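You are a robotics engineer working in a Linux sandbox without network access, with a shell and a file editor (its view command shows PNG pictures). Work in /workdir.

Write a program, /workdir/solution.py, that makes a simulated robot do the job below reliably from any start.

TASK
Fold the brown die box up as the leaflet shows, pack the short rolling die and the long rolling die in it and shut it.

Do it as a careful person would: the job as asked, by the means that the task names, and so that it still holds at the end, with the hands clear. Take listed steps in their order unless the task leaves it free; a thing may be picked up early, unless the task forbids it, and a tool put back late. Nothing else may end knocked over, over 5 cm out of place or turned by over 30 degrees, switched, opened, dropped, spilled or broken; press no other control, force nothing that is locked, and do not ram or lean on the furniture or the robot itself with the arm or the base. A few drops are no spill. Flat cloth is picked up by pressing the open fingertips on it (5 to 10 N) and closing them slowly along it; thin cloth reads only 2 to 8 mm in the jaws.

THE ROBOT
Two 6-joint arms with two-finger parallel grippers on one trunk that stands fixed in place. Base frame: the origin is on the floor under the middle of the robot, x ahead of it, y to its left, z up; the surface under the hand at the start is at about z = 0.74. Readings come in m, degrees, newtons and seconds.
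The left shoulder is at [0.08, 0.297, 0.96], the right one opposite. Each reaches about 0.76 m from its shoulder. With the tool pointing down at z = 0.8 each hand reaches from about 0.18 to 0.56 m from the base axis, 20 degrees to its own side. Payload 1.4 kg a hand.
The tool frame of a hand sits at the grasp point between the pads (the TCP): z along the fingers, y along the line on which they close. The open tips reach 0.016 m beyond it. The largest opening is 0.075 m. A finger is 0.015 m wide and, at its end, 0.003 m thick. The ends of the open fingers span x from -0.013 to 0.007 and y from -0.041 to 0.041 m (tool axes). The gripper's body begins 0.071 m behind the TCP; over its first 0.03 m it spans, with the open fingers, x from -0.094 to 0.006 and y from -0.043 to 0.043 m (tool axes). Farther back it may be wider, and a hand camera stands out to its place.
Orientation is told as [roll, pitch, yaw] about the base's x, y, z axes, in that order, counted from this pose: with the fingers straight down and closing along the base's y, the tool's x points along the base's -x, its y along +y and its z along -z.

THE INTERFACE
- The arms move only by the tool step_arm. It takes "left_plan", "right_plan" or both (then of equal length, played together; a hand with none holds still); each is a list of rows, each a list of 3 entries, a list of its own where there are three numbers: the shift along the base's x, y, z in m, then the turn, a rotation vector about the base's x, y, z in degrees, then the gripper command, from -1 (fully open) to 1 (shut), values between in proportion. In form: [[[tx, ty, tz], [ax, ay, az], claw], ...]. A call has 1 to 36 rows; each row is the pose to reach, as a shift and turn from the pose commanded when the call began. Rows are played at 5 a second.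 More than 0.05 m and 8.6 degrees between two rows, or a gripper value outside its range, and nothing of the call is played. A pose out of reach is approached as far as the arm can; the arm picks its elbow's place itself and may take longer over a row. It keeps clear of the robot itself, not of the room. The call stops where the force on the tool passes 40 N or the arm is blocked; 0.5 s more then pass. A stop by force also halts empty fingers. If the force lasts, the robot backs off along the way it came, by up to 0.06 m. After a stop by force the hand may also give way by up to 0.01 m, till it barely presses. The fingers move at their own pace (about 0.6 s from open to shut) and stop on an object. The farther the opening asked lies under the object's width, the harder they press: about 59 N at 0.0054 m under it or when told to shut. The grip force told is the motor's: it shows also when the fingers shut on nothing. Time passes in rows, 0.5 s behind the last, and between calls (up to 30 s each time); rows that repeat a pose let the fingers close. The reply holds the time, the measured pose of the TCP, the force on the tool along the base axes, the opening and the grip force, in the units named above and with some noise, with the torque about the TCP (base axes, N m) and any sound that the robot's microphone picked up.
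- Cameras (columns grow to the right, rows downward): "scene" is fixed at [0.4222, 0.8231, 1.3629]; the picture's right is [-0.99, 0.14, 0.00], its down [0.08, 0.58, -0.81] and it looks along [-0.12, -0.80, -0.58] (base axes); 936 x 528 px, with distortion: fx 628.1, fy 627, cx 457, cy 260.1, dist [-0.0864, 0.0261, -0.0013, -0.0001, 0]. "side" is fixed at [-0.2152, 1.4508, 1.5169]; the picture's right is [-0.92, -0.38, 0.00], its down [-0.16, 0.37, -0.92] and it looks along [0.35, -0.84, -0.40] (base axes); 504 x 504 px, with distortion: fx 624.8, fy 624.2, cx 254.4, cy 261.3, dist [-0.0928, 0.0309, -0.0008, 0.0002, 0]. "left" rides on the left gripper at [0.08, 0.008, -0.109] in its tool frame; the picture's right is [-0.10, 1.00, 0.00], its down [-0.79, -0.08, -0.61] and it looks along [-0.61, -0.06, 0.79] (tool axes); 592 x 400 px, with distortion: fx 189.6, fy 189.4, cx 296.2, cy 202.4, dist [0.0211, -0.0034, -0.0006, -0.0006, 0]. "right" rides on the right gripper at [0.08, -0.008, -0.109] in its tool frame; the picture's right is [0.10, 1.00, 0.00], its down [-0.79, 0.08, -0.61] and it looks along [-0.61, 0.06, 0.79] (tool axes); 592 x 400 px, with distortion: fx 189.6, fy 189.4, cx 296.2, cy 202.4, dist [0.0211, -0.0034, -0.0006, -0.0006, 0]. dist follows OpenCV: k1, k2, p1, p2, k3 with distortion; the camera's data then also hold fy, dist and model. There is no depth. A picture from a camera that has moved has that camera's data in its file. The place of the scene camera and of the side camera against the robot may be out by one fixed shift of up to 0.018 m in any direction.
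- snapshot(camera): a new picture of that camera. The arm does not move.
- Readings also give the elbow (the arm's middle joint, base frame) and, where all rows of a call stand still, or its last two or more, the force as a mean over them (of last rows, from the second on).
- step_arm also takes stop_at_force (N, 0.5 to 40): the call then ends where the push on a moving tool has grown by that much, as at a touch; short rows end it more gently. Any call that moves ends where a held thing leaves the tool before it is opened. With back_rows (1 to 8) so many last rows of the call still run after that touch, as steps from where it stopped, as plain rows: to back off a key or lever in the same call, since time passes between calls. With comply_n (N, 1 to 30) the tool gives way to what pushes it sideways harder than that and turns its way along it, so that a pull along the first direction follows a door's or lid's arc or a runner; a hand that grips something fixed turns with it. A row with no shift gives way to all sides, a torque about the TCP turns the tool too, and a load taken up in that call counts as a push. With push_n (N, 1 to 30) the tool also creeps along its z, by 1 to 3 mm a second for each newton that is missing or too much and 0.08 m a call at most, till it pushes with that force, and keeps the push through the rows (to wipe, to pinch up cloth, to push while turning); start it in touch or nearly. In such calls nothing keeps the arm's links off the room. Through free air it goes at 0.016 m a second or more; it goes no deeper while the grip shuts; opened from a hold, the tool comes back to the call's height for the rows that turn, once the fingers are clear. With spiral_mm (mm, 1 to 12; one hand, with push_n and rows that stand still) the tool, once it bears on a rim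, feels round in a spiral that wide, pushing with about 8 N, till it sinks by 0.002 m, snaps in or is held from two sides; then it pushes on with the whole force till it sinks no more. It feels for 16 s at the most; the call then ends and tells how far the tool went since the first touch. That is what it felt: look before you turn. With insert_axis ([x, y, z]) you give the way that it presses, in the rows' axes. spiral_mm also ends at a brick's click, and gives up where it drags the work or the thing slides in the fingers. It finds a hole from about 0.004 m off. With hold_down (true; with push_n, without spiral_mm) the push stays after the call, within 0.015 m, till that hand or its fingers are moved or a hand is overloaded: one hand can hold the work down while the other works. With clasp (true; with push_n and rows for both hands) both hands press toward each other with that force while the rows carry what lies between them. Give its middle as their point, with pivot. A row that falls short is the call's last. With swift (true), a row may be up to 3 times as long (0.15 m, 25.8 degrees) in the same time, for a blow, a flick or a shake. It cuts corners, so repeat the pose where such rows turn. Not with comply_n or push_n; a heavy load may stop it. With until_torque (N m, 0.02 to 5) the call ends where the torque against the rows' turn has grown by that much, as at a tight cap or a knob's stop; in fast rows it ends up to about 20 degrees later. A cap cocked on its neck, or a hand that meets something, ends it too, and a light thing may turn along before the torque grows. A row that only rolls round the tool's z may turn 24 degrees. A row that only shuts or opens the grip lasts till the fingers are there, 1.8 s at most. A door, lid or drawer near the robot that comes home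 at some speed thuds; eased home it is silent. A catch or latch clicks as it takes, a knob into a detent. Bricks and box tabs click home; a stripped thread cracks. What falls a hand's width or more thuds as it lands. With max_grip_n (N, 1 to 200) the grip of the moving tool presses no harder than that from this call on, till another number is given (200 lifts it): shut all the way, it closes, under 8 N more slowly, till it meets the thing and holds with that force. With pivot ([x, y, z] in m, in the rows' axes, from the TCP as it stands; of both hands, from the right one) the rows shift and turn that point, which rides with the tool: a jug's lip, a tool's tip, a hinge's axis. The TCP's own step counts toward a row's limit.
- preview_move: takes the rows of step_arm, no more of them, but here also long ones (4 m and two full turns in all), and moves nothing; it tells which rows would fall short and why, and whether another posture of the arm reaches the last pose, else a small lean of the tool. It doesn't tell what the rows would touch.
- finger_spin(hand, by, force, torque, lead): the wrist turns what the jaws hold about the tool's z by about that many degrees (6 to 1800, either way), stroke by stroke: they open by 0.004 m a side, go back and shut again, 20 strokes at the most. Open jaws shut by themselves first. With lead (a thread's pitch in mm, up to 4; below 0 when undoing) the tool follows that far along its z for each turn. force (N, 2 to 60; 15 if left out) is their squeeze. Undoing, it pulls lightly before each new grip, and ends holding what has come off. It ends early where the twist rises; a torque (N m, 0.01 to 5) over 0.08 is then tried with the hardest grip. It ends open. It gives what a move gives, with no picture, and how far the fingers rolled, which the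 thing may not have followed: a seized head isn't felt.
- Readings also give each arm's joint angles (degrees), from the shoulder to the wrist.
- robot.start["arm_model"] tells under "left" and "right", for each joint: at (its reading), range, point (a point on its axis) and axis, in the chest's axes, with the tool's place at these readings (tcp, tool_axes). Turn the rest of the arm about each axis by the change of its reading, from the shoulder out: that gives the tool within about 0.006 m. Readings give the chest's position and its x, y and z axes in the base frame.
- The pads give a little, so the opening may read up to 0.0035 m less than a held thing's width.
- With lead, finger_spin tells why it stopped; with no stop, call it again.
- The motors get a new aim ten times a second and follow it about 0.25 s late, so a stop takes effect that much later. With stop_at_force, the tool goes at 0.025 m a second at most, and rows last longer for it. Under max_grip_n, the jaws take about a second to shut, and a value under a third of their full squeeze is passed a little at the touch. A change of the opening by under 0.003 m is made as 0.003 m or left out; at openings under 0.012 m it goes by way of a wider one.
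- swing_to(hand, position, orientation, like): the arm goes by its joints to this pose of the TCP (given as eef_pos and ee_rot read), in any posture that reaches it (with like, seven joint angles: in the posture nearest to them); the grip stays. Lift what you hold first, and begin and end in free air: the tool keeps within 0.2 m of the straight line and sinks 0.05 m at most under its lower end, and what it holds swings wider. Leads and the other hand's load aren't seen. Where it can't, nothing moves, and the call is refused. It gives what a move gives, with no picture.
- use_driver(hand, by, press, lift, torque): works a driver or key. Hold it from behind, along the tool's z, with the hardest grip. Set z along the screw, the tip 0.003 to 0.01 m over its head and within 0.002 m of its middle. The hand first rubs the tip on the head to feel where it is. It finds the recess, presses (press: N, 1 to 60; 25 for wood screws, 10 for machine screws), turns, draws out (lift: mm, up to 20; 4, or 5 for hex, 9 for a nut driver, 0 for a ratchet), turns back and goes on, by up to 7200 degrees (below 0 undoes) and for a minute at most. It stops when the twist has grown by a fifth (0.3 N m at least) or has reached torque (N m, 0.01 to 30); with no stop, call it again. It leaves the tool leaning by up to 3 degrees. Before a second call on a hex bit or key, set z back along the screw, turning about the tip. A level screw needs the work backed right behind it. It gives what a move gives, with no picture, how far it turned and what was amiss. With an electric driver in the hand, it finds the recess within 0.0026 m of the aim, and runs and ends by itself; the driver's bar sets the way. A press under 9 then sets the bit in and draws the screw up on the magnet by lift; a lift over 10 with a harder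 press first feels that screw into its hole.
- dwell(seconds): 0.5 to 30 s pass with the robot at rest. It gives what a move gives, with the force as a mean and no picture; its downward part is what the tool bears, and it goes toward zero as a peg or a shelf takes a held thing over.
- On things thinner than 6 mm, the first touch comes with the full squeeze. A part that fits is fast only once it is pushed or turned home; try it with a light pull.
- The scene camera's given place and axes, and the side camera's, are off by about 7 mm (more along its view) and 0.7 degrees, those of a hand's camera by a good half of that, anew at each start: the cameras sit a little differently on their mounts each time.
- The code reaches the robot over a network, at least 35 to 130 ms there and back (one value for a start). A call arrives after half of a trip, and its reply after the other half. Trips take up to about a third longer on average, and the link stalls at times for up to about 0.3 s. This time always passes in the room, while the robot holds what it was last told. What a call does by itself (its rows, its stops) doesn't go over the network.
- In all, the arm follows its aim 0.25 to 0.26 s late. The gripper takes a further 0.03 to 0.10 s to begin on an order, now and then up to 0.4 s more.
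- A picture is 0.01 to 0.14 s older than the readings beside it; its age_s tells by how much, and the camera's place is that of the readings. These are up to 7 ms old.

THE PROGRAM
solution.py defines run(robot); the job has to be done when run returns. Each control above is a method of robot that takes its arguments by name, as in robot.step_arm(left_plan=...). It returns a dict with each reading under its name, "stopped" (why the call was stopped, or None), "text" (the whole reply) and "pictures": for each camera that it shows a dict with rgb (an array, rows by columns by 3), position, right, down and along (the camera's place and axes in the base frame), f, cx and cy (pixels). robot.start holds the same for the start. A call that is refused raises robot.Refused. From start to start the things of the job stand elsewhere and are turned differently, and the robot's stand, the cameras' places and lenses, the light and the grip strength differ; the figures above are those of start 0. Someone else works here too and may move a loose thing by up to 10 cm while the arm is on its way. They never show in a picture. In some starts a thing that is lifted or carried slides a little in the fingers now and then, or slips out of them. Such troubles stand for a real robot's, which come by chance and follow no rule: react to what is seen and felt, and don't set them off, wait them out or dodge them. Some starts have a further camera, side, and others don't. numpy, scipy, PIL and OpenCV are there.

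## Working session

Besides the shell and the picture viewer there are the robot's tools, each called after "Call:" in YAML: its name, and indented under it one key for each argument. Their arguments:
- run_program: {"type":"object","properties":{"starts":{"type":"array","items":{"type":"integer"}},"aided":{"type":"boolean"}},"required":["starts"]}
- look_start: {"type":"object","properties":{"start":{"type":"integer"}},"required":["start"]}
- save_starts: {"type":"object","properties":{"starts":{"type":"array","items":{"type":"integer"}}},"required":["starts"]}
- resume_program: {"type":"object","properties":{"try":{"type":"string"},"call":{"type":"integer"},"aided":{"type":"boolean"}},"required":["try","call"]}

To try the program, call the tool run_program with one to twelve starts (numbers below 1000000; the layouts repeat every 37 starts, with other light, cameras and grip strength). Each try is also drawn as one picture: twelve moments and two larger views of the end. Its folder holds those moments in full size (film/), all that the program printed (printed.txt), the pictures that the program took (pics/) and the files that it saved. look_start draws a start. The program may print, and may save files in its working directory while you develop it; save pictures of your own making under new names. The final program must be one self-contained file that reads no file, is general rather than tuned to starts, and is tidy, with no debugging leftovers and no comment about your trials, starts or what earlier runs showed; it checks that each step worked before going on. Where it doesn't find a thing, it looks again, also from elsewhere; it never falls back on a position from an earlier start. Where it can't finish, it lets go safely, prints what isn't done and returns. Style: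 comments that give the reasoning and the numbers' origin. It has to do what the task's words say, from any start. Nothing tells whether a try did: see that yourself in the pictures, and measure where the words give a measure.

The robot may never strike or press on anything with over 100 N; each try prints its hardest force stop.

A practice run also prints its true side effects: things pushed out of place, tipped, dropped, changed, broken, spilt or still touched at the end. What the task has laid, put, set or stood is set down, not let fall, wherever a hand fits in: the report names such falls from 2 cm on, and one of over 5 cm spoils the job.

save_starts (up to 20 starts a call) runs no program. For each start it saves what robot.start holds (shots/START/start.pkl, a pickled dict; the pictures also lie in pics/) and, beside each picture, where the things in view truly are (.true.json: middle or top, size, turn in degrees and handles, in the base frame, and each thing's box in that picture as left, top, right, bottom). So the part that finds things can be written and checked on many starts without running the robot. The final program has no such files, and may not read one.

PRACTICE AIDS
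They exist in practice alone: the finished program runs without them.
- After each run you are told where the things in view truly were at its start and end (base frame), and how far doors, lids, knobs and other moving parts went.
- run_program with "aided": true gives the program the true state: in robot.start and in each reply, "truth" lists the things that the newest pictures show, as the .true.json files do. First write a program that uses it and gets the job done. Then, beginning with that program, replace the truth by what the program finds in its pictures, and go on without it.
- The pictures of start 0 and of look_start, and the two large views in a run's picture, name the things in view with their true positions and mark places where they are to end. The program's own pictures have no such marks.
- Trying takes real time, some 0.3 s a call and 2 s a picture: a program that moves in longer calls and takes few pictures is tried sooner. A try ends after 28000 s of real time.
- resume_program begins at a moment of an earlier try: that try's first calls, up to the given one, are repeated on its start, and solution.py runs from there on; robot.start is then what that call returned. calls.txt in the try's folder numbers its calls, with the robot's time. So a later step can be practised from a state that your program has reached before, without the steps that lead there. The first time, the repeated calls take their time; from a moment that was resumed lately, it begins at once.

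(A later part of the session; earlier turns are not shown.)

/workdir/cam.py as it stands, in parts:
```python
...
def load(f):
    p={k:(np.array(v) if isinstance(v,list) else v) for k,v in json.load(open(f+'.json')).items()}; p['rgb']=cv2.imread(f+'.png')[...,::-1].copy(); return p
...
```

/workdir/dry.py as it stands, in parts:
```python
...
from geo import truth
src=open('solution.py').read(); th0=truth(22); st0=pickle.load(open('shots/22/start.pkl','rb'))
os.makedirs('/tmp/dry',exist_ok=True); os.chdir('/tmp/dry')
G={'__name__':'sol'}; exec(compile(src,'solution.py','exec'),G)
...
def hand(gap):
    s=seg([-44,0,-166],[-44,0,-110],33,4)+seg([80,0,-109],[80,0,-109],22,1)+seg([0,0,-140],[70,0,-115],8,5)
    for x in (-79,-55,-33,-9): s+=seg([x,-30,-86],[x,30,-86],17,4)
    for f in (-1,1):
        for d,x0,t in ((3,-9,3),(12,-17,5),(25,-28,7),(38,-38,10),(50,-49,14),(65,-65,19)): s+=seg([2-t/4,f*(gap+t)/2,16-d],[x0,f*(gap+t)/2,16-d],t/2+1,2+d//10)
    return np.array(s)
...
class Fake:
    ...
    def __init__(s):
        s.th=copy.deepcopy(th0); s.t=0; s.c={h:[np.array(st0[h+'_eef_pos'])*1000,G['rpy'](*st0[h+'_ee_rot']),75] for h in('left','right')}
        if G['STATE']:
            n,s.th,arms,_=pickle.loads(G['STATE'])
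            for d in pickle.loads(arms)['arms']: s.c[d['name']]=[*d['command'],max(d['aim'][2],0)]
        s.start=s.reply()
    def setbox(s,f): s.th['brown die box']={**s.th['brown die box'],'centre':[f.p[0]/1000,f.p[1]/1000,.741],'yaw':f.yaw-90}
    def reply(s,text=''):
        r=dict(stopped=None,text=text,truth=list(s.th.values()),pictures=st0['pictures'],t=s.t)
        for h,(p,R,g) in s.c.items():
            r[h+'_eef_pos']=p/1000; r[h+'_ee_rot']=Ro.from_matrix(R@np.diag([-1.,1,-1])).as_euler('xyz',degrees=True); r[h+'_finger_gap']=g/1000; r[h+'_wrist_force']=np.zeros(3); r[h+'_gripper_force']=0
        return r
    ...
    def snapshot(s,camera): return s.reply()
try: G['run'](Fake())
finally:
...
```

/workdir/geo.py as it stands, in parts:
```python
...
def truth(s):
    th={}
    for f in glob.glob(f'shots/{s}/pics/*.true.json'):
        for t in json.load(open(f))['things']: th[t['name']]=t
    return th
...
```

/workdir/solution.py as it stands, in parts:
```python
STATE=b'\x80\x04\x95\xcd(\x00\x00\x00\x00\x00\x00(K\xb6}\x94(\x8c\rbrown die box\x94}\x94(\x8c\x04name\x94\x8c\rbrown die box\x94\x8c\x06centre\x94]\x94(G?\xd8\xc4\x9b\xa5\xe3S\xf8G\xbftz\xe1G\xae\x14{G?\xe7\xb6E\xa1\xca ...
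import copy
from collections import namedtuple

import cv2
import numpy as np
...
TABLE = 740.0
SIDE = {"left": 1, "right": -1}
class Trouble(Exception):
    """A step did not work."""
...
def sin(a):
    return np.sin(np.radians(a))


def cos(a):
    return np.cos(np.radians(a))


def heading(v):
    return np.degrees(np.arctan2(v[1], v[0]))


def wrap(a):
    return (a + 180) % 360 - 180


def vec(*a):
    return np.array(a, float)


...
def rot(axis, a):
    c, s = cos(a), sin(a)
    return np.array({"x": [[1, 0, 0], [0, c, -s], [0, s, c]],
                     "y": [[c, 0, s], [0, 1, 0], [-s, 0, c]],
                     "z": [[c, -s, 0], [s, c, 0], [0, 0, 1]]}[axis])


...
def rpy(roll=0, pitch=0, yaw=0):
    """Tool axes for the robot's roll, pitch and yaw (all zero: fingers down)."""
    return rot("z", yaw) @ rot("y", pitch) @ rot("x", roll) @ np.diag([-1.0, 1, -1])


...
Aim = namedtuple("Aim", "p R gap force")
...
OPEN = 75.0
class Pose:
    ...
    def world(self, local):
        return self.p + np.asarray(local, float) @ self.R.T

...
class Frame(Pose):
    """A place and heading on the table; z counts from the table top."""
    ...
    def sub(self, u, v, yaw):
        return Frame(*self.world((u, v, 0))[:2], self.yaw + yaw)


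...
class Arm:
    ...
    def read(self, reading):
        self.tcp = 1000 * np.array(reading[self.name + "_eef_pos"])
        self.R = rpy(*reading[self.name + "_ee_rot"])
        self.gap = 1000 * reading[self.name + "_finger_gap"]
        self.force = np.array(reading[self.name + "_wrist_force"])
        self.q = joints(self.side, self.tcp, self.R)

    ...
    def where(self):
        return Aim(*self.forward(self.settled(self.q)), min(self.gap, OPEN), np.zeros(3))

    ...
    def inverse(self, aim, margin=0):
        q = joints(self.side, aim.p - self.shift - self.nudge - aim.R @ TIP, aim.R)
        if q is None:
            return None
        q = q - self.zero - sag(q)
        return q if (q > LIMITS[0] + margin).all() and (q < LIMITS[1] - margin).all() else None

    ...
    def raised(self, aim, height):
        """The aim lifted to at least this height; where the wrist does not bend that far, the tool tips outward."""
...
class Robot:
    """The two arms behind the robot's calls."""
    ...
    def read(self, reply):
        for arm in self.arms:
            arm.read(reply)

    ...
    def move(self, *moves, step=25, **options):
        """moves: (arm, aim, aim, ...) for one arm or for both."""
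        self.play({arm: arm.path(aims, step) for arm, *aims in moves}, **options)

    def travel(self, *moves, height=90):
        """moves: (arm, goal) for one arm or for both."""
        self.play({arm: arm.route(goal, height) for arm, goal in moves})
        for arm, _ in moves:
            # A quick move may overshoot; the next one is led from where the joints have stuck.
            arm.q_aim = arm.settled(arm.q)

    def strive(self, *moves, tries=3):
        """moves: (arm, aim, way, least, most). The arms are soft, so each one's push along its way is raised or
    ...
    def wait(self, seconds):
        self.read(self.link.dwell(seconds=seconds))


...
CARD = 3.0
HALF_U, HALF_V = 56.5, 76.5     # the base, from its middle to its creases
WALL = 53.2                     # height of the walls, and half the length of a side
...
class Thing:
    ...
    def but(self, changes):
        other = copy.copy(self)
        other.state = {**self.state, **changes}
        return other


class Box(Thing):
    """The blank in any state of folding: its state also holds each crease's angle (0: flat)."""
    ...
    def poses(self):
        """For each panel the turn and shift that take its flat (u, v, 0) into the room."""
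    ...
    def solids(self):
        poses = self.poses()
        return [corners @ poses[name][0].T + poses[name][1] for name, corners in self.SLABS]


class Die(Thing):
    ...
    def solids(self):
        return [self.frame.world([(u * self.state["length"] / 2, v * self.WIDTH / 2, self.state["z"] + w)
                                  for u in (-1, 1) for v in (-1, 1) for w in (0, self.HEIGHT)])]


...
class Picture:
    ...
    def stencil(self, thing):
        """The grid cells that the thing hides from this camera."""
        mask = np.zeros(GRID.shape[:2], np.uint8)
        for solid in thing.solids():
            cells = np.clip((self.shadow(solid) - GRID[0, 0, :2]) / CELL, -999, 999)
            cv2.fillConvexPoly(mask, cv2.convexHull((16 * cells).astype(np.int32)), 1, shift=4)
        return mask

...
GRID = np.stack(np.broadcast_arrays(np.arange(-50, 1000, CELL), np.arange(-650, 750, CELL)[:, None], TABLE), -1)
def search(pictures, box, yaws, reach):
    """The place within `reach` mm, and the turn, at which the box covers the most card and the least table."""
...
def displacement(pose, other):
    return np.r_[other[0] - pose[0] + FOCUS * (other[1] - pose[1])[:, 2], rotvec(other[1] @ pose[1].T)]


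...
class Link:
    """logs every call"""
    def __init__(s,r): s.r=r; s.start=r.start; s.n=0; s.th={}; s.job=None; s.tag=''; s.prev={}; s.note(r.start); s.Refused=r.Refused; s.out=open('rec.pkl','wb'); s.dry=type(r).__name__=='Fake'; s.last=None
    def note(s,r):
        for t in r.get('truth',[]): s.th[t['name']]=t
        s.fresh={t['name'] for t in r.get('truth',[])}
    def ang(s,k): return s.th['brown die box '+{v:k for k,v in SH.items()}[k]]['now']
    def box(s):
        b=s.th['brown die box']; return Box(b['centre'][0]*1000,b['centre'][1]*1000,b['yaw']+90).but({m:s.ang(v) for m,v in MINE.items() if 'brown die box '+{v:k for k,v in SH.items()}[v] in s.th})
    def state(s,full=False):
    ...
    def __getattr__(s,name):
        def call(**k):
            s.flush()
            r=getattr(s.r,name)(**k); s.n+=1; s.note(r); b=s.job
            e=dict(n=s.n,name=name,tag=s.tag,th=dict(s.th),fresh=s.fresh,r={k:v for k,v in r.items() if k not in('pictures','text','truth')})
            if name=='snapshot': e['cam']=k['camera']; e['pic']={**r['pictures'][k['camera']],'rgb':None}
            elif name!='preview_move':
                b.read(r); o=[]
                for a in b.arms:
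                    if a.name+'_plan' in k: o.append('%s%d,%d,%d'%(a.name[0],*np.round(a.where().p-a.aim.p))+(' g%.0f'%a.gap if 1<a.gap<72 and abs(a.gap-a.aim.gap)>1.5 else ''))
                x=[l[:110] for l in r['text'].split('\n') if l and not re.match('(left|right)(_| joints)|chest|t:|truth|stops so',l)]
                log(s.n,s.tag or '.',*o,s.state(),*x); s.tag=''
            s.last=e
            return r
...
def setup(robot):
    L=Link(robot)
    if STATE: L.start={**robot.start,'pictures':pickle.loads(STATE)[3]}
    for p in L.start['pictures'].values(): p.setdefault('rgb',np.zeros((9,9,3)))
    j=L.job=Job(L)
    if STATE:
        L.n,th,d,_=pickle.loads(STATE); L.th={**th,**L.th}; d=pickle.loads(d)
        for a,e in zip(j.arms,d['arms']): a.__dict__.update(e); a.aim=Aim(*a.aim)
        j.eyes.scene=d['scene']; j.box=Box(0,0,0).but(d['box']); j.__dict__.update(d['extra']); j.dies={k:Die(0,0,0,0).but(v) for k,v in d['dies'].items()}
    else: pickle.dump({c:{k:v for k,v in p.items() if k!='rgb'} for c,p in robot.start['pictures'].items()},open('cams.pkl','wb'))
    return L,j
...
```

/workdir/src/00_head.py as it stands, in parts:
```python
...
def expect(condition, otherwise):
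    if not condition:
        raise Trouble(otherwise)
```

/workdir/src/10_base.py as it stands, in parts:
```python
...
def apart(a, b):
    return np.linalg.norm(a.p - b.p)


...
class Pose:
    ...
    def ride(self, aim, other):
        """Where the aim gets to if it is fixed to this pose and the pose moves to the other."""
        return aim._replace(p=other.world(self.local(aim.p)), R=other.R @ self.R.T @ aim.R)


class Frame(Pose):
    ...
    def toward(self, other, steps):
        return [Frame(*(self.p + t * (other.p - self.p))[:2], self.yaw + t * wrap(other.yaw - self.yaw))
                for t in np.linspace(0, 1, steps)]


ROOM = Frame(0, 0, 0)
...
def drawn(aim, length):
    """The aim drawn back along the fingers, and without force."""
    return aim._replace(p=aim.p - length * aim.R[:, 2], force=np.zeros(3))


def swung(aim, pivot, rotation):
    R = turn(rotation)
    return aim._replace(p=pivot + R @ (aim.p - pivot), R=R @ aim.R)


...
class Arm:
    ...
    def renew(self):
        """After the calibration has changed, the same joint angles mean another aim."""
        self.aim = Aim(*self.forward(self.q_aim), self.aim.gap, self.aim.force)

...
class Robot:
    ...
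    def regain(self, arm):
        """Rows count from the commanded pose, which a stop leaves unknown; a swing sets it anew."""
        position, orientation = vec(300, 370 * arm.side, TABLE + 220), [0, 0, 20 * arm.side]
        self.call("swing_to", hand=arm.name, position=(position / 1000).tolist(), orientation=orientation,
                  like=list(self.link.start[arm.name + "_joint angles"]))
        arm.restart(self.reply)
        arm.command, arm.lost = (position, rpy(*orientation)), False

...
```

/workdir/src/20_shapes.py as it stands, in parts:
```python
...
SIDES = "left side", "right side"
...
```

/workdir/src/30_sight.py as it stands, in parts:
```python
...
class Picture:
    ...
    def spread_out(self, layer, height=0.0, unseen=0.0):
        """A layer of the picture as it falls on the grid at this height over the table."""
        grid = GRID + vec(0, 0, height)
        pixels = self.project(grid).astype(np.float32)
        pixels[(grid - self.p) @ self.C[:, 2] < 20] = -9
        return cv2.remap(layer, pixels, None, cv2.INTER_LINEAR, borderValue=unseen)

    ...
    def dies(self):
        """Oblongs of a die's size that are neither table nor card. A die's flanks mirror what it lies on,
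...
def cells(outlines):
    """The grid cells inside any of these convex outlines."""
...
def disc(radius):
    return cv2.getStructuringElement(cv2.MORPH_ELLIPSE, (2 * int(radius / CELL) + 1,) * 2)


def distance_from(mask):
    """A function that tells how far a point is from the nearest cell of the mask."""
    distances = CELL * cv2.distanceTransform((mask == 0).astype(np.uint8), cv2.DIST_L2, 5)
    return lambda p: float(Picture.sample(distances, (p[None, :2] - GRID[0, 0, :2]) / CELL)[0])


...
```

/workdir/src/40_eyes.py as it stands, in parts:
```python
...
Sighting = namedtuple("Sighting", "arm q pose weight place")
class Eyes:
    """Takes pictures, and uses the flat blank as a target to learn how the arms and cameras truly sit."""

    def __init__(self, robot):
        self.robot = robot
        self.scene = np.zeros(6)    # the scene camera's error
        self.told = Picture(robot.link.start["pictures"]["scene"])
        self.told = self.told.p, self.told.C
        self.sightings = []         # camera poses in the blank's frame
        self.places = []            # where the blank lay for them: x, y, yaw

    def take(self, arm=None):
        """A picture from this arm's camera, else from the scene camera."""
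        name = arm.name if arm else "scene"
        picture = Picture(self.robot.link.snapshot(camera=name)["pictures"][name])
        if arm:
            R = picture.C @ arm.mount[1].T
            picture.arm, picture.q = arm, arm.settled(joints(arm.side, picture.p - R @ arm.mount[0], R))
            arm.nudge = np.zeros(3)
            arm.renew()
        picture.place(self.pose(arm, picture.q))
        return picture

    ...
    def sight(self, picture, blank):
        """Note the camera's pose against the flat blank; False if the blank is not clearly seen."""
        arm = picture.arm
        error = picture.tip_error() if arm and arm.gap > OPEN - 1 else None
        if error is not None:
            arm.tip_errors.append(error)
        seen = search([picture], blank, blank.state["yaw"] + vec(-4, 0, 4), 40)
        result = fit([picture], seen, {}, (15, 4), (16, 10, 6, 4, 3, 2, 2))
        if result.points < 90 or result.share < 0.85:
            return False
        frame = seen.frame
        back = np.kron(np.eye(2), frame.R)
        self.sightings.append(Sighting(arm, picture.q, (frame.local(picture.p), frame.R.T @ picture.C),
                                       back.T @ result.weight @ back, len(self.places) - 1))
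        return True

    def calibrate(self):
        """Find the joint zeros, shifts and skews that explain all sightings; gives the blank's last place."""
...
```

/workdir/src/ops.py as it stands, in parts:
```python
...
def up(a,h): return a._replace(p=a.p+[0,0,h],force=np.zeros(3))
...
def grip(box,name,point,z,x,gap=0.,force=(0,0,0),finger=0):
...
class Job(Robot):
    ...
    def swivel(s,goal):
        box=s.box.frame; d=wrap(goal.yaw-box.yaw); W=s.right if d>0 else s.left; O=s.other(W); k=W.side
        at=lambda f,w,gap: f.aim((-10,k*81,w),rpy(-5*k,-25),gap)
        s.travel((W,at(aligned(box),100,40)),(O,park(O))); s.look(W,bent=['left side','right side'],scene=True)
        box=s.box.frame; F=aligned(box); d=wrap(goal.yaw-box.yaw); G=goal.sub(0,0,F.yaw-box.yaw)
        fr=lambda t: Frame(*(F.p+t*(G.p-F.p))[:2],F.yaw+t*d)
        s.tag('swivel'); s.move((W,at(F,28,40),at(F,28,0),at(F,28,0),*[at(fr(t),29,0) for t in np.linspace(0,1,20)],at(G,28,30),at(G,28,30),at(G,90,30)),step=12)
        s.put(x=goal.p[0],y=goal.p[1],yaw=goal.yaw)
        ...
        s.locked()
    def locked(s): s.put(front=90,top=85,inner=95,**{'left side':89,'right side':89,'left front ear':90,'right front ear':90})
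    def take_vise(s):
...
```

```bash
cd /workdir; sed -i 's/seen = search(\[picture\], blank, blank.state\["yaw"\] + vec(-4, 0, 4), 40)/seen = search([picture], blank, blank.state["yaw"] + np.arange(-8, 9, 4), 70)/' src/40_eyes.py
cat > src/50_bench.py <<'E'
# ------------------------------------------------------- looking and holding

# Where both hands reach all round the box: its lid points to the left, its front wall to the right hand.
BENCH = Frame(390, 0, 90)


def spoke(side, angle):
    """The way that a panel points if it lay flat toward this side and is raised by the angle."""
    return vec(0, side * cos(angle), sin(angle))


class Handling(Robot):
    """Keeps track of the box, and holds and carries it."""

    def __init__(self, link):
        super().__init__(link)
        self.eyes = Eyes(self)
        self.box = None
        self.holder = None      # the arm that keeps the box in place
        self.load = None        # the arm that carries a die, and the aim at which it took it

    @property
    def bench(self):
        """The box's frame, turned by quarter turns so that x points ahead and y to the left."""
        frame = self.box.frame
        return frame.sub(0, 0, -90 * round(frame.yaw / 90))

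    def angle(self, crease):
        return self.box.state[crease]

    def note(self, changes):
        self.box = self.box.but(changes)

    def look(self, *arms, bent=()):
        """Bring the box's place and the creases in `bent` up to date; gives how far the place was off.
        Creases that hang on each other are given together, as a tuple."""
        pictures = [self.eyes.take(arm) for arm in (*arms, None)]
        told, before = [(picture.p, picture.C) for picture in pictures], self.box.frame
        groups = [(group,) if isinstance(group, str) else group for group in bent]

        def score(box):
            return sum(picture.score(box) for picture in pictures)

        # Fitting edges only finds what is within some 10 mm. Anything further off has to show in the areas,
        # by more cells than blur and shade account for.
        box = self.box
        for reach, turns in (130, np.arange(-45, 46, 5)), (25, np.arange(-4, 5, 2)):
            trial = search(pictures, box, box.state["yaw"] + turns, reach)
            box = trial if score(trial) > 1.06 * score(box) else box
        for group in groups:
            trial = max((box.but(dict(zip(group, angles)))
                         for angles in itertools.product(range(0, 111, 10), repeat=len(group))), key=score)
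            box = trial if score(trial) > score(box) + 120 else box
        free = {"x": 6, "y": 6, "yaw": 2, **{name: 10 for group in groups for name in group}}
        result = fit(pictures, box, {**{name: 1.5 for name in box.state}, **free}, (1.5, 0.25), (14, 10, 6, 4, 2, 2))
        expect(result.points > 60 and result.share > 0.6, "the box is not seen clearly")
        self.note({name: result.thing.state[name] for name in free})
        for picture, pose in zip(pictures[:-1], told):
            picture.arm.nudge = displacement(pose, (picture.p, picture.C))[:3]
            picture.arm.renew()
        return apart(self.box.frame, before) + 2 * abs(wrap(self.box.state["yaw"] - before.yaw))

    def approach(self, goals, height=90, bent=()):
        """Bring hands near the box and look; if it is no longer where it was, follow it.
        goals: a function that gives (arm, aim) pairs for the box as it then stands."""
        for _ in range(3):
            moves = goals()
            self.travel(*moves, height=height)
            if self.look(*[arm for arm, _ in moves], bent=bent) < 25:
                return
        raise Trouble("the box does not stay in its place")

    def overhead(self):
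        """A height at which the fingertips pass over the box, or over the dies if it is flat."""
        return max(90, np.vstack(self.box.solids())[:, 2].max() - TABLE + 40)

    def withdraw(self, *arms):
        away = [(arm, arm.rest) for arm in arms if apart(arm.aim, arm.rest) > 20]
        if away:
            self.travel(*away, height=self.overhead() if self.box else 200)

    def pressing(self, x, y, roll):
        """Shut fingertips on the base. 22 N give it some 8 N of friction on the table, more than any fold needs."""
        return self.bench.aim((x, y, CARD), rpy(roll), force=(0, 0, -22))

    def press(self, arm, aim):
        self.move((arm, up(aim, max(10, arm.aim.p[2] - aim.p[2])), up(aim, 10), up(aim, 0), aim), step=12)
        self.holder = arm

    def release(self):
        """The hand that holds the box lets go and rises clear of the walls."""
        arm, self.holder = self.holder, None
        if arm is not None and arm.gap < 1:
            self.move((arm, up(arm.aim, 0), up(arm.aim, 80)), step=15)
        elif arm is not None:
            loose = up(arm.aim, 0)._replace(gap=30)
            self.move((arm, up(arm.aim, 0), loose, loose, up(drawn(loose, 50), 10)), step=10)

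    def clamp(self, arm, *aims, thick=CARD, step=12):
        """Go through the aims and shut the fingers on card at the last. The pads give about 1 mm."""
        shut = aims[-1]._replace(gap=0)
        self.move((arm, *aims, shut, shut), step=step)
        self.check_grip(arm, thick)

    @staticmethod
    def check_grip(arm, thick=CARD):
        expect(thick - 2.2 < arm.gap < thick + 2, "the %s hand holds %.1f mm, not %.0f" % (arm.name, arm.gap, thick))

    def clamp_side(self, arm):
        """Take the side that ends up far from the robot, leaning the tool the way that the arm reaches."""
        def at(depth):
            return self.box.grip("right side", (10 * arm.side, -HALF_V - WALL + depth, 0),
                                 90 + 25 * arm.side, -arm.side, 40)

        self.approach(lambda: [(arm, up(at(26), 72))], bent=SIDES)
        self.clamp(arm, up(at(26), 45), at(26))
        self.holder = arm

    def clamp_front(self):
        """The right hand takes the locked front wall, which is stiff enough to steer the whole box by."""
        def at(depth):
            return self.box.grip("front", (-HALF_U - WALL + depth, 5, 3.4), -18, 1, 35)

        if self.holder is not self.right:
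            self.approach(lambda: [(self.right, at(-35))], height=self.overhead())
            self.clamp(self.right, at(-20), at(32), thick=9.8, step=10)
            self.move((self.right, self.right.aim._replace(force=vec(0, 0, -6))))
            self.release()
            self.holder = self.right

    def carry(self, goal):
        """The hand that has the box clamped takes it there, just off the table."""
        arm, start, gap = self.holder, self.box.frame, self.holder.gap
        self.move((arm, *[up(start.ride(arm.aim, frame), 2) for frame in start.toward(goal, 12)],
                   start.ride(arm.aim, goal)), step=12)
        self.box = self.box.at(goal)
        expect(abs(arm.gap - gap) < 1.2, "the box has slipped from the fingers")

    def lay(self, arm, aim):
        """Set down the die in this hand. A hard grip springs wide open, so it is eased first."""
        loose = aim._replace(gap=Die.WIDTH + 5)
        self.move((arm, up(aim, 6), aim), step=8)
        self.move((arm, aim), max_grip_n=6)
        self.move((arm, loose, loose, up(loose, 20), up(loose, 90)), step=8)
        self.move((arm, arm.aim), max_grip_n=200)
        self.load = None

    def back_off(self):
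        """Let go of everything and bring the hands to rest, from wherever a failed step has left them."""
        def free(arm):
            if self.load and self.load[0] is arm and abs(arm.gap - Die.WIDTH) < 5:
                self.travel((arm, up(self.load[1], 30)), height=self.overhead())
                self.lay(*self.load)
            elif arm is self.holder:
                self.release()
            else:
                loose = up(arm.aim, 0)._replace(gap=max(arm.aim.gap, 25 * (arm.gap > 1)))
                self.move((arm, loose, loose, drawn(loose, 50)), step=12)

        def rise(arm):
            self.move((arm, arm.raised(arm.aim, self.overhead() if self.box else 200)))

        def rest(arm):
            if arm.lost:
                self.regain(arm)
            self.withdraw(arm)

        for arm in sorted(self.arms, key=lambda arm: arm is self.holder):
            for part in free, rise, rest:
                try:
                    part(arm)
                except Trouble as trouble:
                    print("While backing off:", trouble)
        self.holder = self.load = None
E
cat > src/60_prepare.py <<'E'
# ------------------------------------------------------------ making ready

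# Views of the flat blank for each hand: from its middle ahead and to the hand's own side, height, roll, pitch, yaw.
# They turn every joint well each way; the second lot lies near the poses in which the hands will fold.
FIRST_VIEWS = (-20, 40, 150, -15, -10, 20), (0, 0, 120, 0, -30, -75), (20, 20, 130, 15, 0, -25)
SECOND_VIEWS = (0, 90, 110, -30, 0, 0), (-40, 20, 110, 10, -15, -100), (-80, -30, 130, 0, -35, -45), (20, 40, 100, 25, 0, 0)
# Where the box has to stand for the left hand to reach each wing, and the flap.
STANDS = {"left wing": Frame(450, 30, 110), "right wing": Frame(410, 20, 125), "flap": Frame(390, 0, 100)}


class Preparing(Handling):
    """Finds the things, calibrates, clears the bench and lays the blank straight."""

    def __init__(self, link):
        super().__init__(link)
        self.dies = []          # the short one first
        self.packed = []
        self.free = None        # the cells in which the table is known to be bare
        self.place = None       # where the blank is to lie while its sides are folded

    def find_blank(self):
        """Gives the pictures that it took."""
        self.withdraw(*self.arms)
        pictures = [self.eyes.take(arm) for arm in (*self.arms, None)]
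        self.box = search(pictures, Box(420, 50, 0), np.arange(0, 360, 6), 300)
        expect(max(picture.score(self.box) / (picture.stencil(self.box).sum() + 1) for picture in pictures) > 0.45,
               "the blank is not seen")
        return pictures

    def survey(self, views):
        """Calibrate on the blank where it lies; gives the pictures, with their cameras' corrected poses."""
        eyes, known = self.eyes, len(self.eyes.sightings)
        pictures = self.find_blank()
        blank, middle, first = self.box, self.box.frame.world((40, 0, 0)), pictures[-1]
        eyes.places.append(vec(*(blank.state[name] for name in ("x", "y", "yaw"))))
        for arm in self.arms:
            k = arm.side
            for ahead, aside, height, roll, pitch, yaw in views:
                # Not so far that the hand could meet what stands behind the blank, and nearer if out of reach.
                wanted, near = vec(min(middle[0] + ahead, 440), k * max(k * middle[1] + aside, -60), height), vec(330, 200 * k, height)
                aims = [ROOM.aim(wanted + t * (near - wanted), rpy(k * roll, pitch, k * yaw), OPEN) for t in np.linspace(0, 1, 11)]
                aim = next((aim for aim in aims if arm.inverse(aim, 8) is not None), None)
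                if aim is not None:
                    self.travel((arm, aim))
                    pictures.append(eyes.take(arm))
            self.withdraw(arm)
        pictures.append(eyes.take())
        before, after = (search([picture], blank, blank.state["yaw"] + np.arange(-30, 31, 2), 130).frame
                         for picture in (first, pictures[-1]))
        expect(apart(before, after) < 7 and abs(before.yaw - after.yaw) < 3, "the blank has been moved")
        seen = [picture.arm for picture in pictures[3:] if eyes.sight(picture, blank)]
        if min(map(seen.count, self.arms)) < 2:
            del eyes.sightings[known:]
            raise Trouble("the hands' cameras do not see the blank clearly")
        self.box = eyes.calibrate()
        for picture in pictures:
            picture.place(eyes.pose(picture.arm, picture.q))
        return pictures

    def take_stock(self):
        """Find the blank, the dies and the bare table, and choose where to work."""
        pictures = self.survey(FIRST_VIEWS)
        for more in self.sweep():
            pictures += more
            found = [die for picture in pictures for die in picture.dies() if self.within_bounds(die)]
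            groups = sorted(([other for other in found if apart(other.frame, die.frame) < 25] for die in found), key=len)
            groups = groups[-1:] + [group for group in groups if apart(group[0].frame, groups[-1][0].frame) > 55][-1:]
            if len(groups) == 2 and len(groups[1]) > 1:
                break
        expect(len(groups) == 2, "two dies are not seen")
        self.dies = sorted((sorted(group, key=lambda die: die.state["length"])[len(group) // 2] for group in groups),
                           key=lambda die: die.state["length"])
        # The leaflet shows boxes too, so only green counts as bare, and what the blank and the dies cover.
        bare = np.max([picture.spread_out(picture.table) > 0.5 for picture in pictures], axis=0).astype(np.uint8)
        bare |= cv2.dilate(cells(solid for thing in (self.box, *self.dies) for solid in thing.solids()), disc(20))
        self.free = cv2.morphologyEx(bare, cv2.MORPH_CLOSE, disc(15))
        self.place = self.choose_place()

    @staticmethod
    def within_bounds(die):
        return 150 < die.state["x"] < 750 and abs(die.state["y"]) < 580

    def sweep(self):
        """Yields more and more pictures of the table, from other places each time."""
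        yield []
        for x, y, yaw in (360, 150, -30), (380, 400, 20), (280, 250, 80):
            for arm in self.arms:
                self.travel((arm, ROOM.aim((x, y * arm.side, 200), rpy(0, -10, yaw * arm.side), OPEN)), height=200)
                picture = self.eyes.take(arm)
                self.withdraw(arm)
                yield [picture]

    def choose_place(self):
        """The lid points ahead or at the robot, so that each side lies under one hand. The blank keeps off what
        stands on the table, and may hang over the near edge as long as its middle is borne."""
        def cost(place):
            blank = self.box.at(place)
            standing = cv2.dilate(cells(blank.solids()), disc(25)) & (GRID[..., 0] > 480)
            borne = cells([place.world([(u, v, 0) for u in (-HALF_U, HALF_U) for v in (-150, 150)])])
            return (((standing | borne) > self.free).sum() + apart(place, Frame(395, 40, 0))
                    + 10 * max(0, abs(wrap(place.yaw - self.box.state["yaw"])) - 90))

        return min((Frame(x, y, yaw) for x in (380, 395, 410) for y in (40, 60, 80) for yaw in (0, 180)), key=cost)

    def grasp(self, frame, arms, leans=(0, 10, 20, 30, 40)):
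        """An arm, an aim and the tool's lean to take a die across its width; None if it is out of reach."""
        for lean in leans:
            for arm in arms:
                out = heading(frame.p - arm.base)
                for yaw in sorted((frame.yaw, frame.yaw + 180), key=lambda yaw: abs(wrap(yaw - out))):
                    aim = ROOM.aim((*frame.p[:2], 6), rpy(0, -lean, yaw), OPEN)
                    if all(arm.inverse(up(aim, height), 6) is not None for height in (0, 60)):
                        return arm, aim, lean
        return None

    def follow(self, die, arm):
        """Find the die again, by this hand's camera if it can; gives how far it is from where it was."""
        def looks():
            yield [self.eyes.take(arm)]
            self.withdraw(arm)
            yield [self.eyes.take(camera) for camera in (*self.arms, None)]
            yield from self.sweep()

        for pictures in looks():
            found = [seen for picture in pictures for seen in picture.dies() if self.within_bounds(seen)
                     and all(other is die or apart(seen.frame, other.frame) > 25 for other in self.dies)]
            if found:
                seen, before = min(found, key=lambda seen: apart(seen.frame, die.frame)), die.frame
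                die.state = die.at(seen.frame).state
                return apart(seen.frame, before) + abs(wrap(2 * (seen.state["yaw"] - before.yaw))) / 2
        raise Trouble("a die is not seen")

    def pick(self, die):
        """Look at the die from close by, take it and lift it; gives the arm and the tool's lean."""
        def plan():
            """Where no grasp is in reach, the aim is a fingertip on the die's top, to draw it nearer."""
            arm = self.left if die.state["y"] > 0 else self.right
            touch = ROOM.aim((*die.frame.p[:2], Die.HEIGHT), rpy(0, -40, heading(die.frame.p - arm.base)), OPEN)
            return self.grasp(die.frame, [arm]) or (arm, touch, None)

        for _ in range(6):
            arm, aim, lean = plan()
            self.withdraw(self.other(arm))
            hover = arm.raised(up(aim, 60), 0)
            self.travel((arm, hover), height=self.overhead() if apart(arm.aim, hover) > 130 else 60)
            if self.follow(die, arm) > 20 or apart(arm.aim, hover) > 20 or plan()[0] is not arm:
                continue
            arm, aim, lean = plan()
            if lean is not None:
                self.travel((arm, up(aim, 40)._replace(gap=55)), height=45)
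                self.clamp(arm, aim._replace(gap=55), thick=Die.WIDTH + 0.5)
                self.load = arm, arm.aim
                self.move((arm, up(arm.aim, 30)), step=10)
                self.check_grip(arm, Die.WIDTH + 0.5)
                return arm, lean
            # A fingertip grips steel better than the table does.
            way, touch = rot("z", heading(arm.base - aim.p))[:, 0], aim._replace(gap=0)
            pull = touch._replace(p=touch.p + 80 * way, force=4 * way - vec(0, 0, 8))
            self.move((arm, up(touch, 30), touch, touch._replace(force=vec(0, 0, -8)), pull._replace(p=touch.p), pull,
                       up(pull, 0), up(pull, 50)), step=8)
            die.state = die.at(Frame(*pull.p[:2], die.state["yaw"])).state
        raise Trouble("a die cannot be taken")

    def clear_away(self, index):
        """Move a die aside if the blank or a hand will sweep over it."""
        die, other = self.dies[index], self.dies[1 - index]
        frames = self.box.frame.toward(self.place, 8) + self.place.toward(BENCH, 10) + list(STANDS.values())
        # The hands come down to the table ahead of the front wall and behind the flap.
        hands = BENCH.world([(u, v, 0) for u in (-270, 360) for v in (-100, 90)])
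        clearance = distance_from(cells([hands] + [solid for frame in frames for solid in self.box.at(frame).solids()]))
        room = distance_from(self.free == 0)
        if clearance(die.frame.p) > 55:
            return
        arm = self.left if die.state["y"] > 0 else self.right

        def merit(spot):
            # A die's corners lie 42 mm from its middle, and the gripper's body juts out 94 mm ahead of it.
            margin = min(clearance(spot.p) - 60, room(spot.p) - 60, room(spot.p + vec(70, 0, 0)) - 50,
                         apart(spot, other.frame) - 110, 10)
            return margin - 0.03 * apart(spot, Frame(340, 420 * arm.side, 0))

        spots = sorted((Frame(x, y * arm.side, 0) for x in range(260, 561, 20) for y in range(100, 521, 20)), key=merit)
        spot = next(spot for spot in spots[::-1] if self.grasp(spot, [arm], [0]))
        holder, lean = self.pick(die)
        expect(holder is arm, "the die has been moved across the bench")
        aim = ROOM.aim((*spot.p[:2], 6), rpy(0, -lean))
        self.travel((arm, up(aim, 25)), height=35)
        self.check_grip(arm, Die.WIDTH + 0.5)
        self.lay(arm, aim)
        die.state = die.at(spot).state

    def straighten(self):
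        """Drag the blank to its place with a fingertip of each hand, and calibrate there."""
        for _ in range(4):
            self.withdraw(*self.arms)
            self.look(*self.arms)
            start, swing = self.box.frame, wrap(self.place.yaw - self.box.state["yaw"])
            if apart(start, self.place) < 20 and abs(swing) < 7:
                self.survey(SECOND_VIEWS)
                return
            rows = {}
            for arm in self.arms:
                # Half way through the turn the fingertips are abreast. Card slides on the table at 0.35 of the push.
                spot = rot("z", -start.yaw - swing / 2) @ vec(0, 90 * arm.side, CARD)
                points = np.array([frame.world(spot) for frame in start.toward(self.place, 12)])
                rows[arm] = [arm.raised(Aim(p, rpy(-10 * arm.side), 0, None), 0)._replace(
                    force=8 * (0.35 * way / np.linalg.norm(way) - vec(0, 0, 1)))
                    for p, way in zip(points, np.gradient(points, axis=0))]
            self.travel(*[(arm, arm.raised(up(aims[0], 40), 0)) for arm, aims in rows.items()])
            down = vec(0, 0, -8)
            self.move(*[(arm, up(aims[0], 0), aims[0]._replace(force=down), *aims, aims[-1]._replace(force=down),
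                         up(aims[-1], 0), up(aims[-1], 40)) for arm, aims in rows.items()], step=8)
            self.box = self.box.at(self.place)
        raise Trouble("the blank does not follow the fingertips")
E
cat > src/70_fold.py <<'E'
# ------------------------------------------------------------------- folding

# A crease springs back to about 0.6 of the angle that it is held at, and takes some 2.5 s to set. So a panel
# that is to stand at 90 degrees is folded to about 150 and held there. A wall's crease resists with 0.2 N m.

class Folding(Preparing):
    """The leaflet's steps. Most are worked in the bench's y-z plane, where `spoke` gives a panel's way."""

    def fold_side(self, arm):
        k, holder = arm.side, self.other(arm)
        name = SIDES[int(k * cos(self.box.state["yaw"]) < 0)]

        def hold():
            return self.pressing(0, -30 * k, 25 * k)

        def edge(angle, r, inward=0.0, lift=0.0, gap=32):
            """The outer finger's pad against the side's cut edge."""
            return self.bench.aim(vec(0, k * HALF_V, 0) + r * spoke(k, angle), rpy(-12 * k), gap, k,
                                  lift * spoke(k, angle + 90) - inward * spoke(k, angle))

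        def behind(angle, tilt, push=0.0, r=43):
            """Shut fingertips on the side's outer face."""
            point = vec(0, k * (HALF_V + 4 * sin(angle)), CARD / 2 - 2 * cos(angle)) + r * spoke(k, angle)
            return self.bench.aim(point, rpy(-tilt * k), force=push * spoke(k, angle + 90))

        self.approach(lambda: [(holder, up(hold(), 80)), (arm, up(edge(0, WALL + 12, gap=OPEN), 80))], bent=SIDES)
        self.press(holder, hold())
        if self.angle(name) < 14:
            # No finger gets under card that lies flat. But a pad that is pressed against the edge with 9 N lifts
            # it by friction. The tip first feels for the table, so that it meets the edge at its full height.
            r, held = WALL - 1, holder.aim
            self.move((arm, up(edge(0, r + 12), 20)))
            self.move((arm, edge(0, r + 12), edge(0, r + 12, 1, -4), edge(0, r, 3.5, -3), edge(0, r, 9, -2)),
                      (holder, held._replace(force=held.force + self.bench.R @ vec(0, 4.5 * k, 0))), step=4)
            self.move((arm, *[edge(a, r, np.interp(a, [30, 60], [9, 5.4]), min(4, 0.21 * a))
                              for a in np.linspace(0, 46, 17)[1:]]), step=8)
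            self.wait(3)
            self.move((arm, edge(32, r, 2), up(edge(0, r + 13), 28), up(edge(0, r + 17, gap=0), 33)), (holder, held), step=6)
            self.note({name: 22})
            self.look(arm, holder, bent=[name])
            expect(self.angle(name) > 13, "the %s has not come off the table" % name)
        # The side stops at 142 degrees, where its ears meet the front and back walls.
        self.move((arm, up(behind(5, 40, r=68), 25)))
        self.move((arm, behind(5, 40, r=66), behind(5, 40),
                   *[behind(a, np.interp(a, [30, 90], [40, 25]), np.interp(a, [10, 40], [0, 3.5]))
                     for a in range(8, 149, 7)]), step=6)
        self.wait(8)
        self.move((arm, *[behind(a, 25, np.interp(a, [89, 148], [0, 3])) for a in np.linspace(143, 67, 8)],
                   up(behind(59, 25, r=55), 40)), step=8)
        self.note({name: 83})
        self.release()
        self.look(arm, holder, bent=[name])
        expect(self.angle(name) > 74, "the %s stands at only %.0f degrees" % (name, self.angle(name)))

    def swivel(self):
        """Turn the tray by one of its sides, so that the front wall lies under the right hand."""
        for _ in range(3):
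            swing = wrap(BENCH.yaw - self.box.state["yaw"])
            if apart(self.box.frame, BENCH) < 20 and abs(swing) < 8:
                return
            arm = self.right if swing > 20 else self.left
            self.release()
            self.withdraw(self.other(arm))
            self.clamp_side(arm)
            self.carry(BENCH)
            self.release()
            self.look(arm, bent=SIDES)
        raise Trouble("the tray does not get to the bench")

    def hold_tray(self):
        """The left hand presses the tray down, leaning away from the front wall."""
        def hold(y):
            return self.pressing(-20, y, -25)

        if self.holder is None:
            self.approach(lambda: [(self.left, up(hold(60), 110))], bent=SIDES)
            self.move((self.left, up(hold(25), 70)))
            self.press(self.left, hold(25))

    def fold_ears(self, arm):
        """The right hand folds the front ears, the left one the back ears."""
        k, end = arm.side, "front" if arm is self.right else "back"
        ears = {1: "right %s ear" % end, -1: "left %s ear" % end}     # the far one and the near one

        def view():
            return [(arm, self.bench.aim((0, 90 * k, 120), rpy(0, -30, -90 * k), OPEN))]

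        if arm is self.right:
            self.swivel()
            self.withdraw(*[arm] * (self.holder is None))
            self.hold_tray()
        else:
            self.clamp_front()
            self.carry(BENCH.sub(0, 0, 15))
        self.approach(view, bent=[*ears.values()])
        for far, name in ears.items():
            if self.angle(name) < 72:
                self.fold_ear(arm, far)
                self.note({name: 86})
        self.approach(view, bent=[*ears.values()])
        expect(min(map(self.angle, ears.values())) > 72, "a %s ear is not folded in" % end)

    def fold_ear(self, arm, far):
        """One finger sweeps the ear round its upright crease. Toward the end the other finger backs the side,
        which would otherwise bend instead."""
        k = arm.side
        foot = self.bench.at((far * HALF_V, k * WALL, CARD / 2), rot("y", far * (90 - self.angle(SIDES[int(far > 0)]))))

        def at(angle, push=0.0, height=28):
            along, outward = vec(-far * sin(angle), k * cos(angle), 0), vec(far * cos(angle), k * sin(angle), 0)
            point = 36 * along + 1.5 * outward + vec(far * np.interp(angle, [70, 110], [6, 0]), 5.4 * k, height)
            force = -push * outward * vec(np.interp(angle, [95, 125], [1, 0]), 1, 0)
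            return foot.aim(point, rpy(0, -40, -90 * k), np.interp(angle, [95, 125], [50, 1.5 - far * point[0]]), -k * far, force)

        self.travel((arm, at(-22, height=75)), height=75)
        self.move((arm, at(-22), *[at(a, np.interp(a, [0, 20], [0, 2])) for a in np.linspace(-15, 152, 20)]), step=6)
        self.wait(6)
        self.move((arm, *[at(a) for a in np.linspace(142, 65, 8)], at(60, height=75)), step=8)

    FOOT = vec(-5, -HALF_U, CARD / 2)   # of the front wall, on the bench

    def on_inner(self, front, curl, r):
        """A point on the inner wall's outer face, with the front wall raised and the two creases at its top
        curled by so much together. The first of them takes most of the curl."""
        return (self.FOOT + WALL * spoke(-1, front) + 6.8 * spoke(-1, front + min(0.85 * curl, 90))
                + r * spoke(-1, front + curl) + CARD / 2 * spoke(-1, front + curl - 90))

    def outer_pad(self, point, tilt, gap, force=(0, 0, 0)):
        return self.bench.aim(point, rpy(tilt), gap, -1, force)

    def look_at_front(self):
        self.look(self.right, self.left, bent=[("front", "top"), "inner"])
        return self.angle("front"), self.angle("top") + self.angle("inner")

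    def curl_front(self):
        """Break in the creases at the top of the front wall while it still lies on the table. Once it stands,
        a push on a straight inner wall would only bend the front wall over."""
        arm, under = self.right, self.FOOT + vec(0, -95, 2.5)
        self.swivel()
        self.release()
        self.travel((arm, up(self.outer_pad(under - vec(0, 45, 0), 58, 45), 40)))
        # The left hand tips the tray about the flap's end, so that a finger gets under the inner wall.
        self.clamp_side(self.left)
        level, frame = self.left.aim, self.box.frame
        self.move((self.left, swung(level, frame.world((256, 0, 0)), 3.5 * frame.R[:, 1])),
                  (arm, self.outer_pad(under - vec(0, 35, 0), 58, 45)), step=8)
        self.move((arm, self.outer_pad(under, 58, 45)), step=8)
        self.move((self.left, level), step=5)
        self.release()
        self.note({"front": 5})
        self.hold_tray()

        def edge(front, curl, tilt, push):
            """The inner wall's edge rests 22 mm up the pad, so that it cannot slip off the tip."""
            return self.outer_pad(self.on_inner(front, curl, 49) + 22 * spoke(1, tilt - 90), tilt, 25,
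                                  1.3 * spoke(-1, front + 90) - push * spoke(-1, front))

        self.move((arm, self.outer_pad(self.on_inner(7, 15, 26) - vec(0, 0, 4), 58, 25, (0, 1, 1))), step=8)
        self.move((arm, edge(15, 20, 45, 2), edge(22, 27, 30, 3.5), edge(22, 40, 18, 2.8)), step=5)
        self.move((arm, edge(20, 55, 8, 2.4), edge(15, 72, 0, 2.4)), step=5)
        self.move((arm, self.outer_pad(self.on_inner(8, 90, 30), 0, 25, (0, 4, -1)),
                   self.outer_pad(self.on_inner(0, 115, 30), 0, 25, (0, 4, -2))), step=5)
        self.wait(4)
        self.move((arm, self.outer_pad(self.on_inner(0, 85, 28), 5, 25, (0, 3, 0)), self.astride_inner(0, 68, 20)), step=6)
        self.note({"front": 2, "top": 58, "inner": 10})

    def astride_inner(self, front, curl, gap=0):
        point = self.on_inner(front, curl, 27) - CARD / 2 * spoke(-1, front + curl - 90)
        return self.bench.aim(point, rpy(90 - front - curl), gap)

    def raise_front(self):
        """Raise the front wall against the ears, roll the inner wall over them and pinch its tabs into their slots."""
        arm = self.right
        self.clamp(arm, self.astride_inner(0, 68, 20), step=10)
        # By the inner wall it is lifted far enough to stay off the table; then a finger goes under it.
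        self.move((arm, *[self.astride_inner(a, 68 - 0.4 * a) for a in np.linspace(5, 45, 8)]), step=6)
        self.wait(3)
        self.move((arm, self.astride_inner(35, 58), self.astride_inner(27, 64), self.astride_inner(27, 64, 45),
                   self.outer_pad(self.FOOT + 75 * spoke(-1, 30), 20, 50),
                   self.outer_pad(self.FOOT + 66 * spoke(-1, 8), 40, 45)), step=8)
        self.move((arm, *[self.outer_pad(self.FOOT + 44 * spoke(-1, a) + 2 * spoke(-1, a - 90),
                                         np.interp(a, [30, 88], [40, 35]), np.interp(a, [20, 50], [40, 68]),
                                         np.interp(a, [10, 35], [0, 4]) * spoke(-1, a + 90))
                          for a in np.linspace(5, 87, 14)]), step=6)

        def roll(curl):
            """The inner finger draws the inner wall down while the outer one stays on the front wall."""
            point, tilt = self.on_inner(89, curl, 38), np.interp(curl, [60, 90, 120], [38, 15, 0])
            force = 0, np.interp(curl, [60, 100], [3, 1.5]), -np.interp(curl, [55, 70, 120, 180], [0, 4, 4, 1])
            return self.bench.aim(point, rpy(tilt), (point[1] + HALF_U + 2) / cos(tilt), 1, force)

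        def pinch(height, gap, lift=0.0, push=0.0):
            return self.outer_pad(self.FOOT + vec(0, -2, height), 0, gap, (0, push, lift))

        self.move((arm, *[roll(curl) for curl in np.linspace(55, 140, 16)]), step=5)
        # The tabs find their slots when the wall is pinched near its foot and not pressed down.
        self.heard = ""
        self.move((arm, pinch(14.5, 34, -4, 1.5), pinch(8.5, 24, -6), pinch(3.5, 22, -9), pinch(5.5, 22),
                   pinch(6.5, 14, 1), pinch(6.5, 0, 1), pinch(6.5, 0, 1)), step=4)
        self.wait(1)
        self.move((arm, pinch(6.5, 14), pinch(6.5, 14), pinch(6.5, 30), pinch(78, 30)), step=8)
        self.note({"front": 90, "top": 84, "inner": 96, "left front ear": 90, "right front ear": 90,
                   "left side": 89, "right side": 89})
        expect(self.heard.count("click") >= 2, "the tabs have not clicked home")

    def behind_back(self, angle, r, push=0.0):
        """Shut fingertips on the outside of the back wall, or of what hangs on it."""
        point = vec(-5, HALF_U, CARD / 2) + r * spoke(1, angle) + 3 * spoke(1, angle - 90)
        return self.bench.aim(point, rpy(-56), force=push * spoke(1, angle + 90))

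    def raise_back(self):
        """The back wall stands up against its ears, and springs half way back. Only a push near its foot
        bends its own crease rather than the lid's."""
        arm, at = self.left, self.behind_back
        self.clamp_front()
        self.approach(lambda: [(arm, up(at(3, 235), 60))], height=self.overhead(), bent=[("back", "lid")])
        if self.angle("back") < 8:
            # The right hand tips the box, so that a finger gets under the flap.
            level = self.right.aim
            self.move((self.right, swung(level, self.bench.world((0, -58, 0)), 7 * self.bench.R[:, 0])), (arm, at(3, 225)), step=6)
            self.move((arm, at(3, 178), at(14, 175)), step=10)
            self.move((self.right, level), (arm, *[at(a, r, 200 / r) for a, r in (
                (25, 175), (35, 175), (45, 165), (55, 140), (65, 95), (70, 45), (80, 45), (90, 45))]), step=12)
        else:
            self.move((arm, at(8, 200), at(8, 110), at(12, 62), at(25, 47, 2), at(45, 45, 4),
                       *[at(a, 45, 5) for a in (55, 65, 75, 82, 88)]), step=10)
        self.wait(7)
        self.move((arm, at(75, 45, 3), at(55, 45), at(30, 60), at(20, 120), at(25, 230)), step=14)
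        self.note({"back": 44, "lid": 16})
        self.look(arm, bent=[("back", "lid")])
        expect(self.angle("back") > 32, "the back wall stands at only %.0f degrees" % self.angle("back"))

    def fold_wing(self, side):
        """The left hand clamps the wing from the flap's end and rolls it over."""
        arm, k, name = self.left, SIDE[side], side + " wing"

        def at(angle, gap=0, out=0, low=0.0, w=0):
            """`low` straightens the lid, so that the wrist can roll far enough."""
            box = self.box.but({name: angle, "back": np.interp(low, [0, 1], [self.angle("back"), 42]),
                                "lid": np.interp(low, [0, 1], [self.angle("lid"), 6])})
            return drawn(box.grip(name, (174, 97 * k, w), 180 + 20 * k, k, gap), out)

        self.clamp_front()
        self.carry(STANDS[name])
        self.approach(lambda: [(arm, at(32, 55, 55, w=-10))], height=200, bent=[("back", "lid"), name])
        start = max(32, self.angle(name))
        self.move((arm, at(start, 55, 55, w=-10), at(start, 55, w=-10)), step=12)
        self.clamp(arm, at(start))
        # At 154 degrees the finger is wedged between wing and lid. A wing has to end at 87 or more to get
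        # past the box's side, so it is given the time to set fully.
        self.move((arm, *[at(a, low=(a - start) / 50) for a in np.linspace(start + 8, 154, 11)]), step=10)
        self.wait(13)
        self.check_grip(arm)
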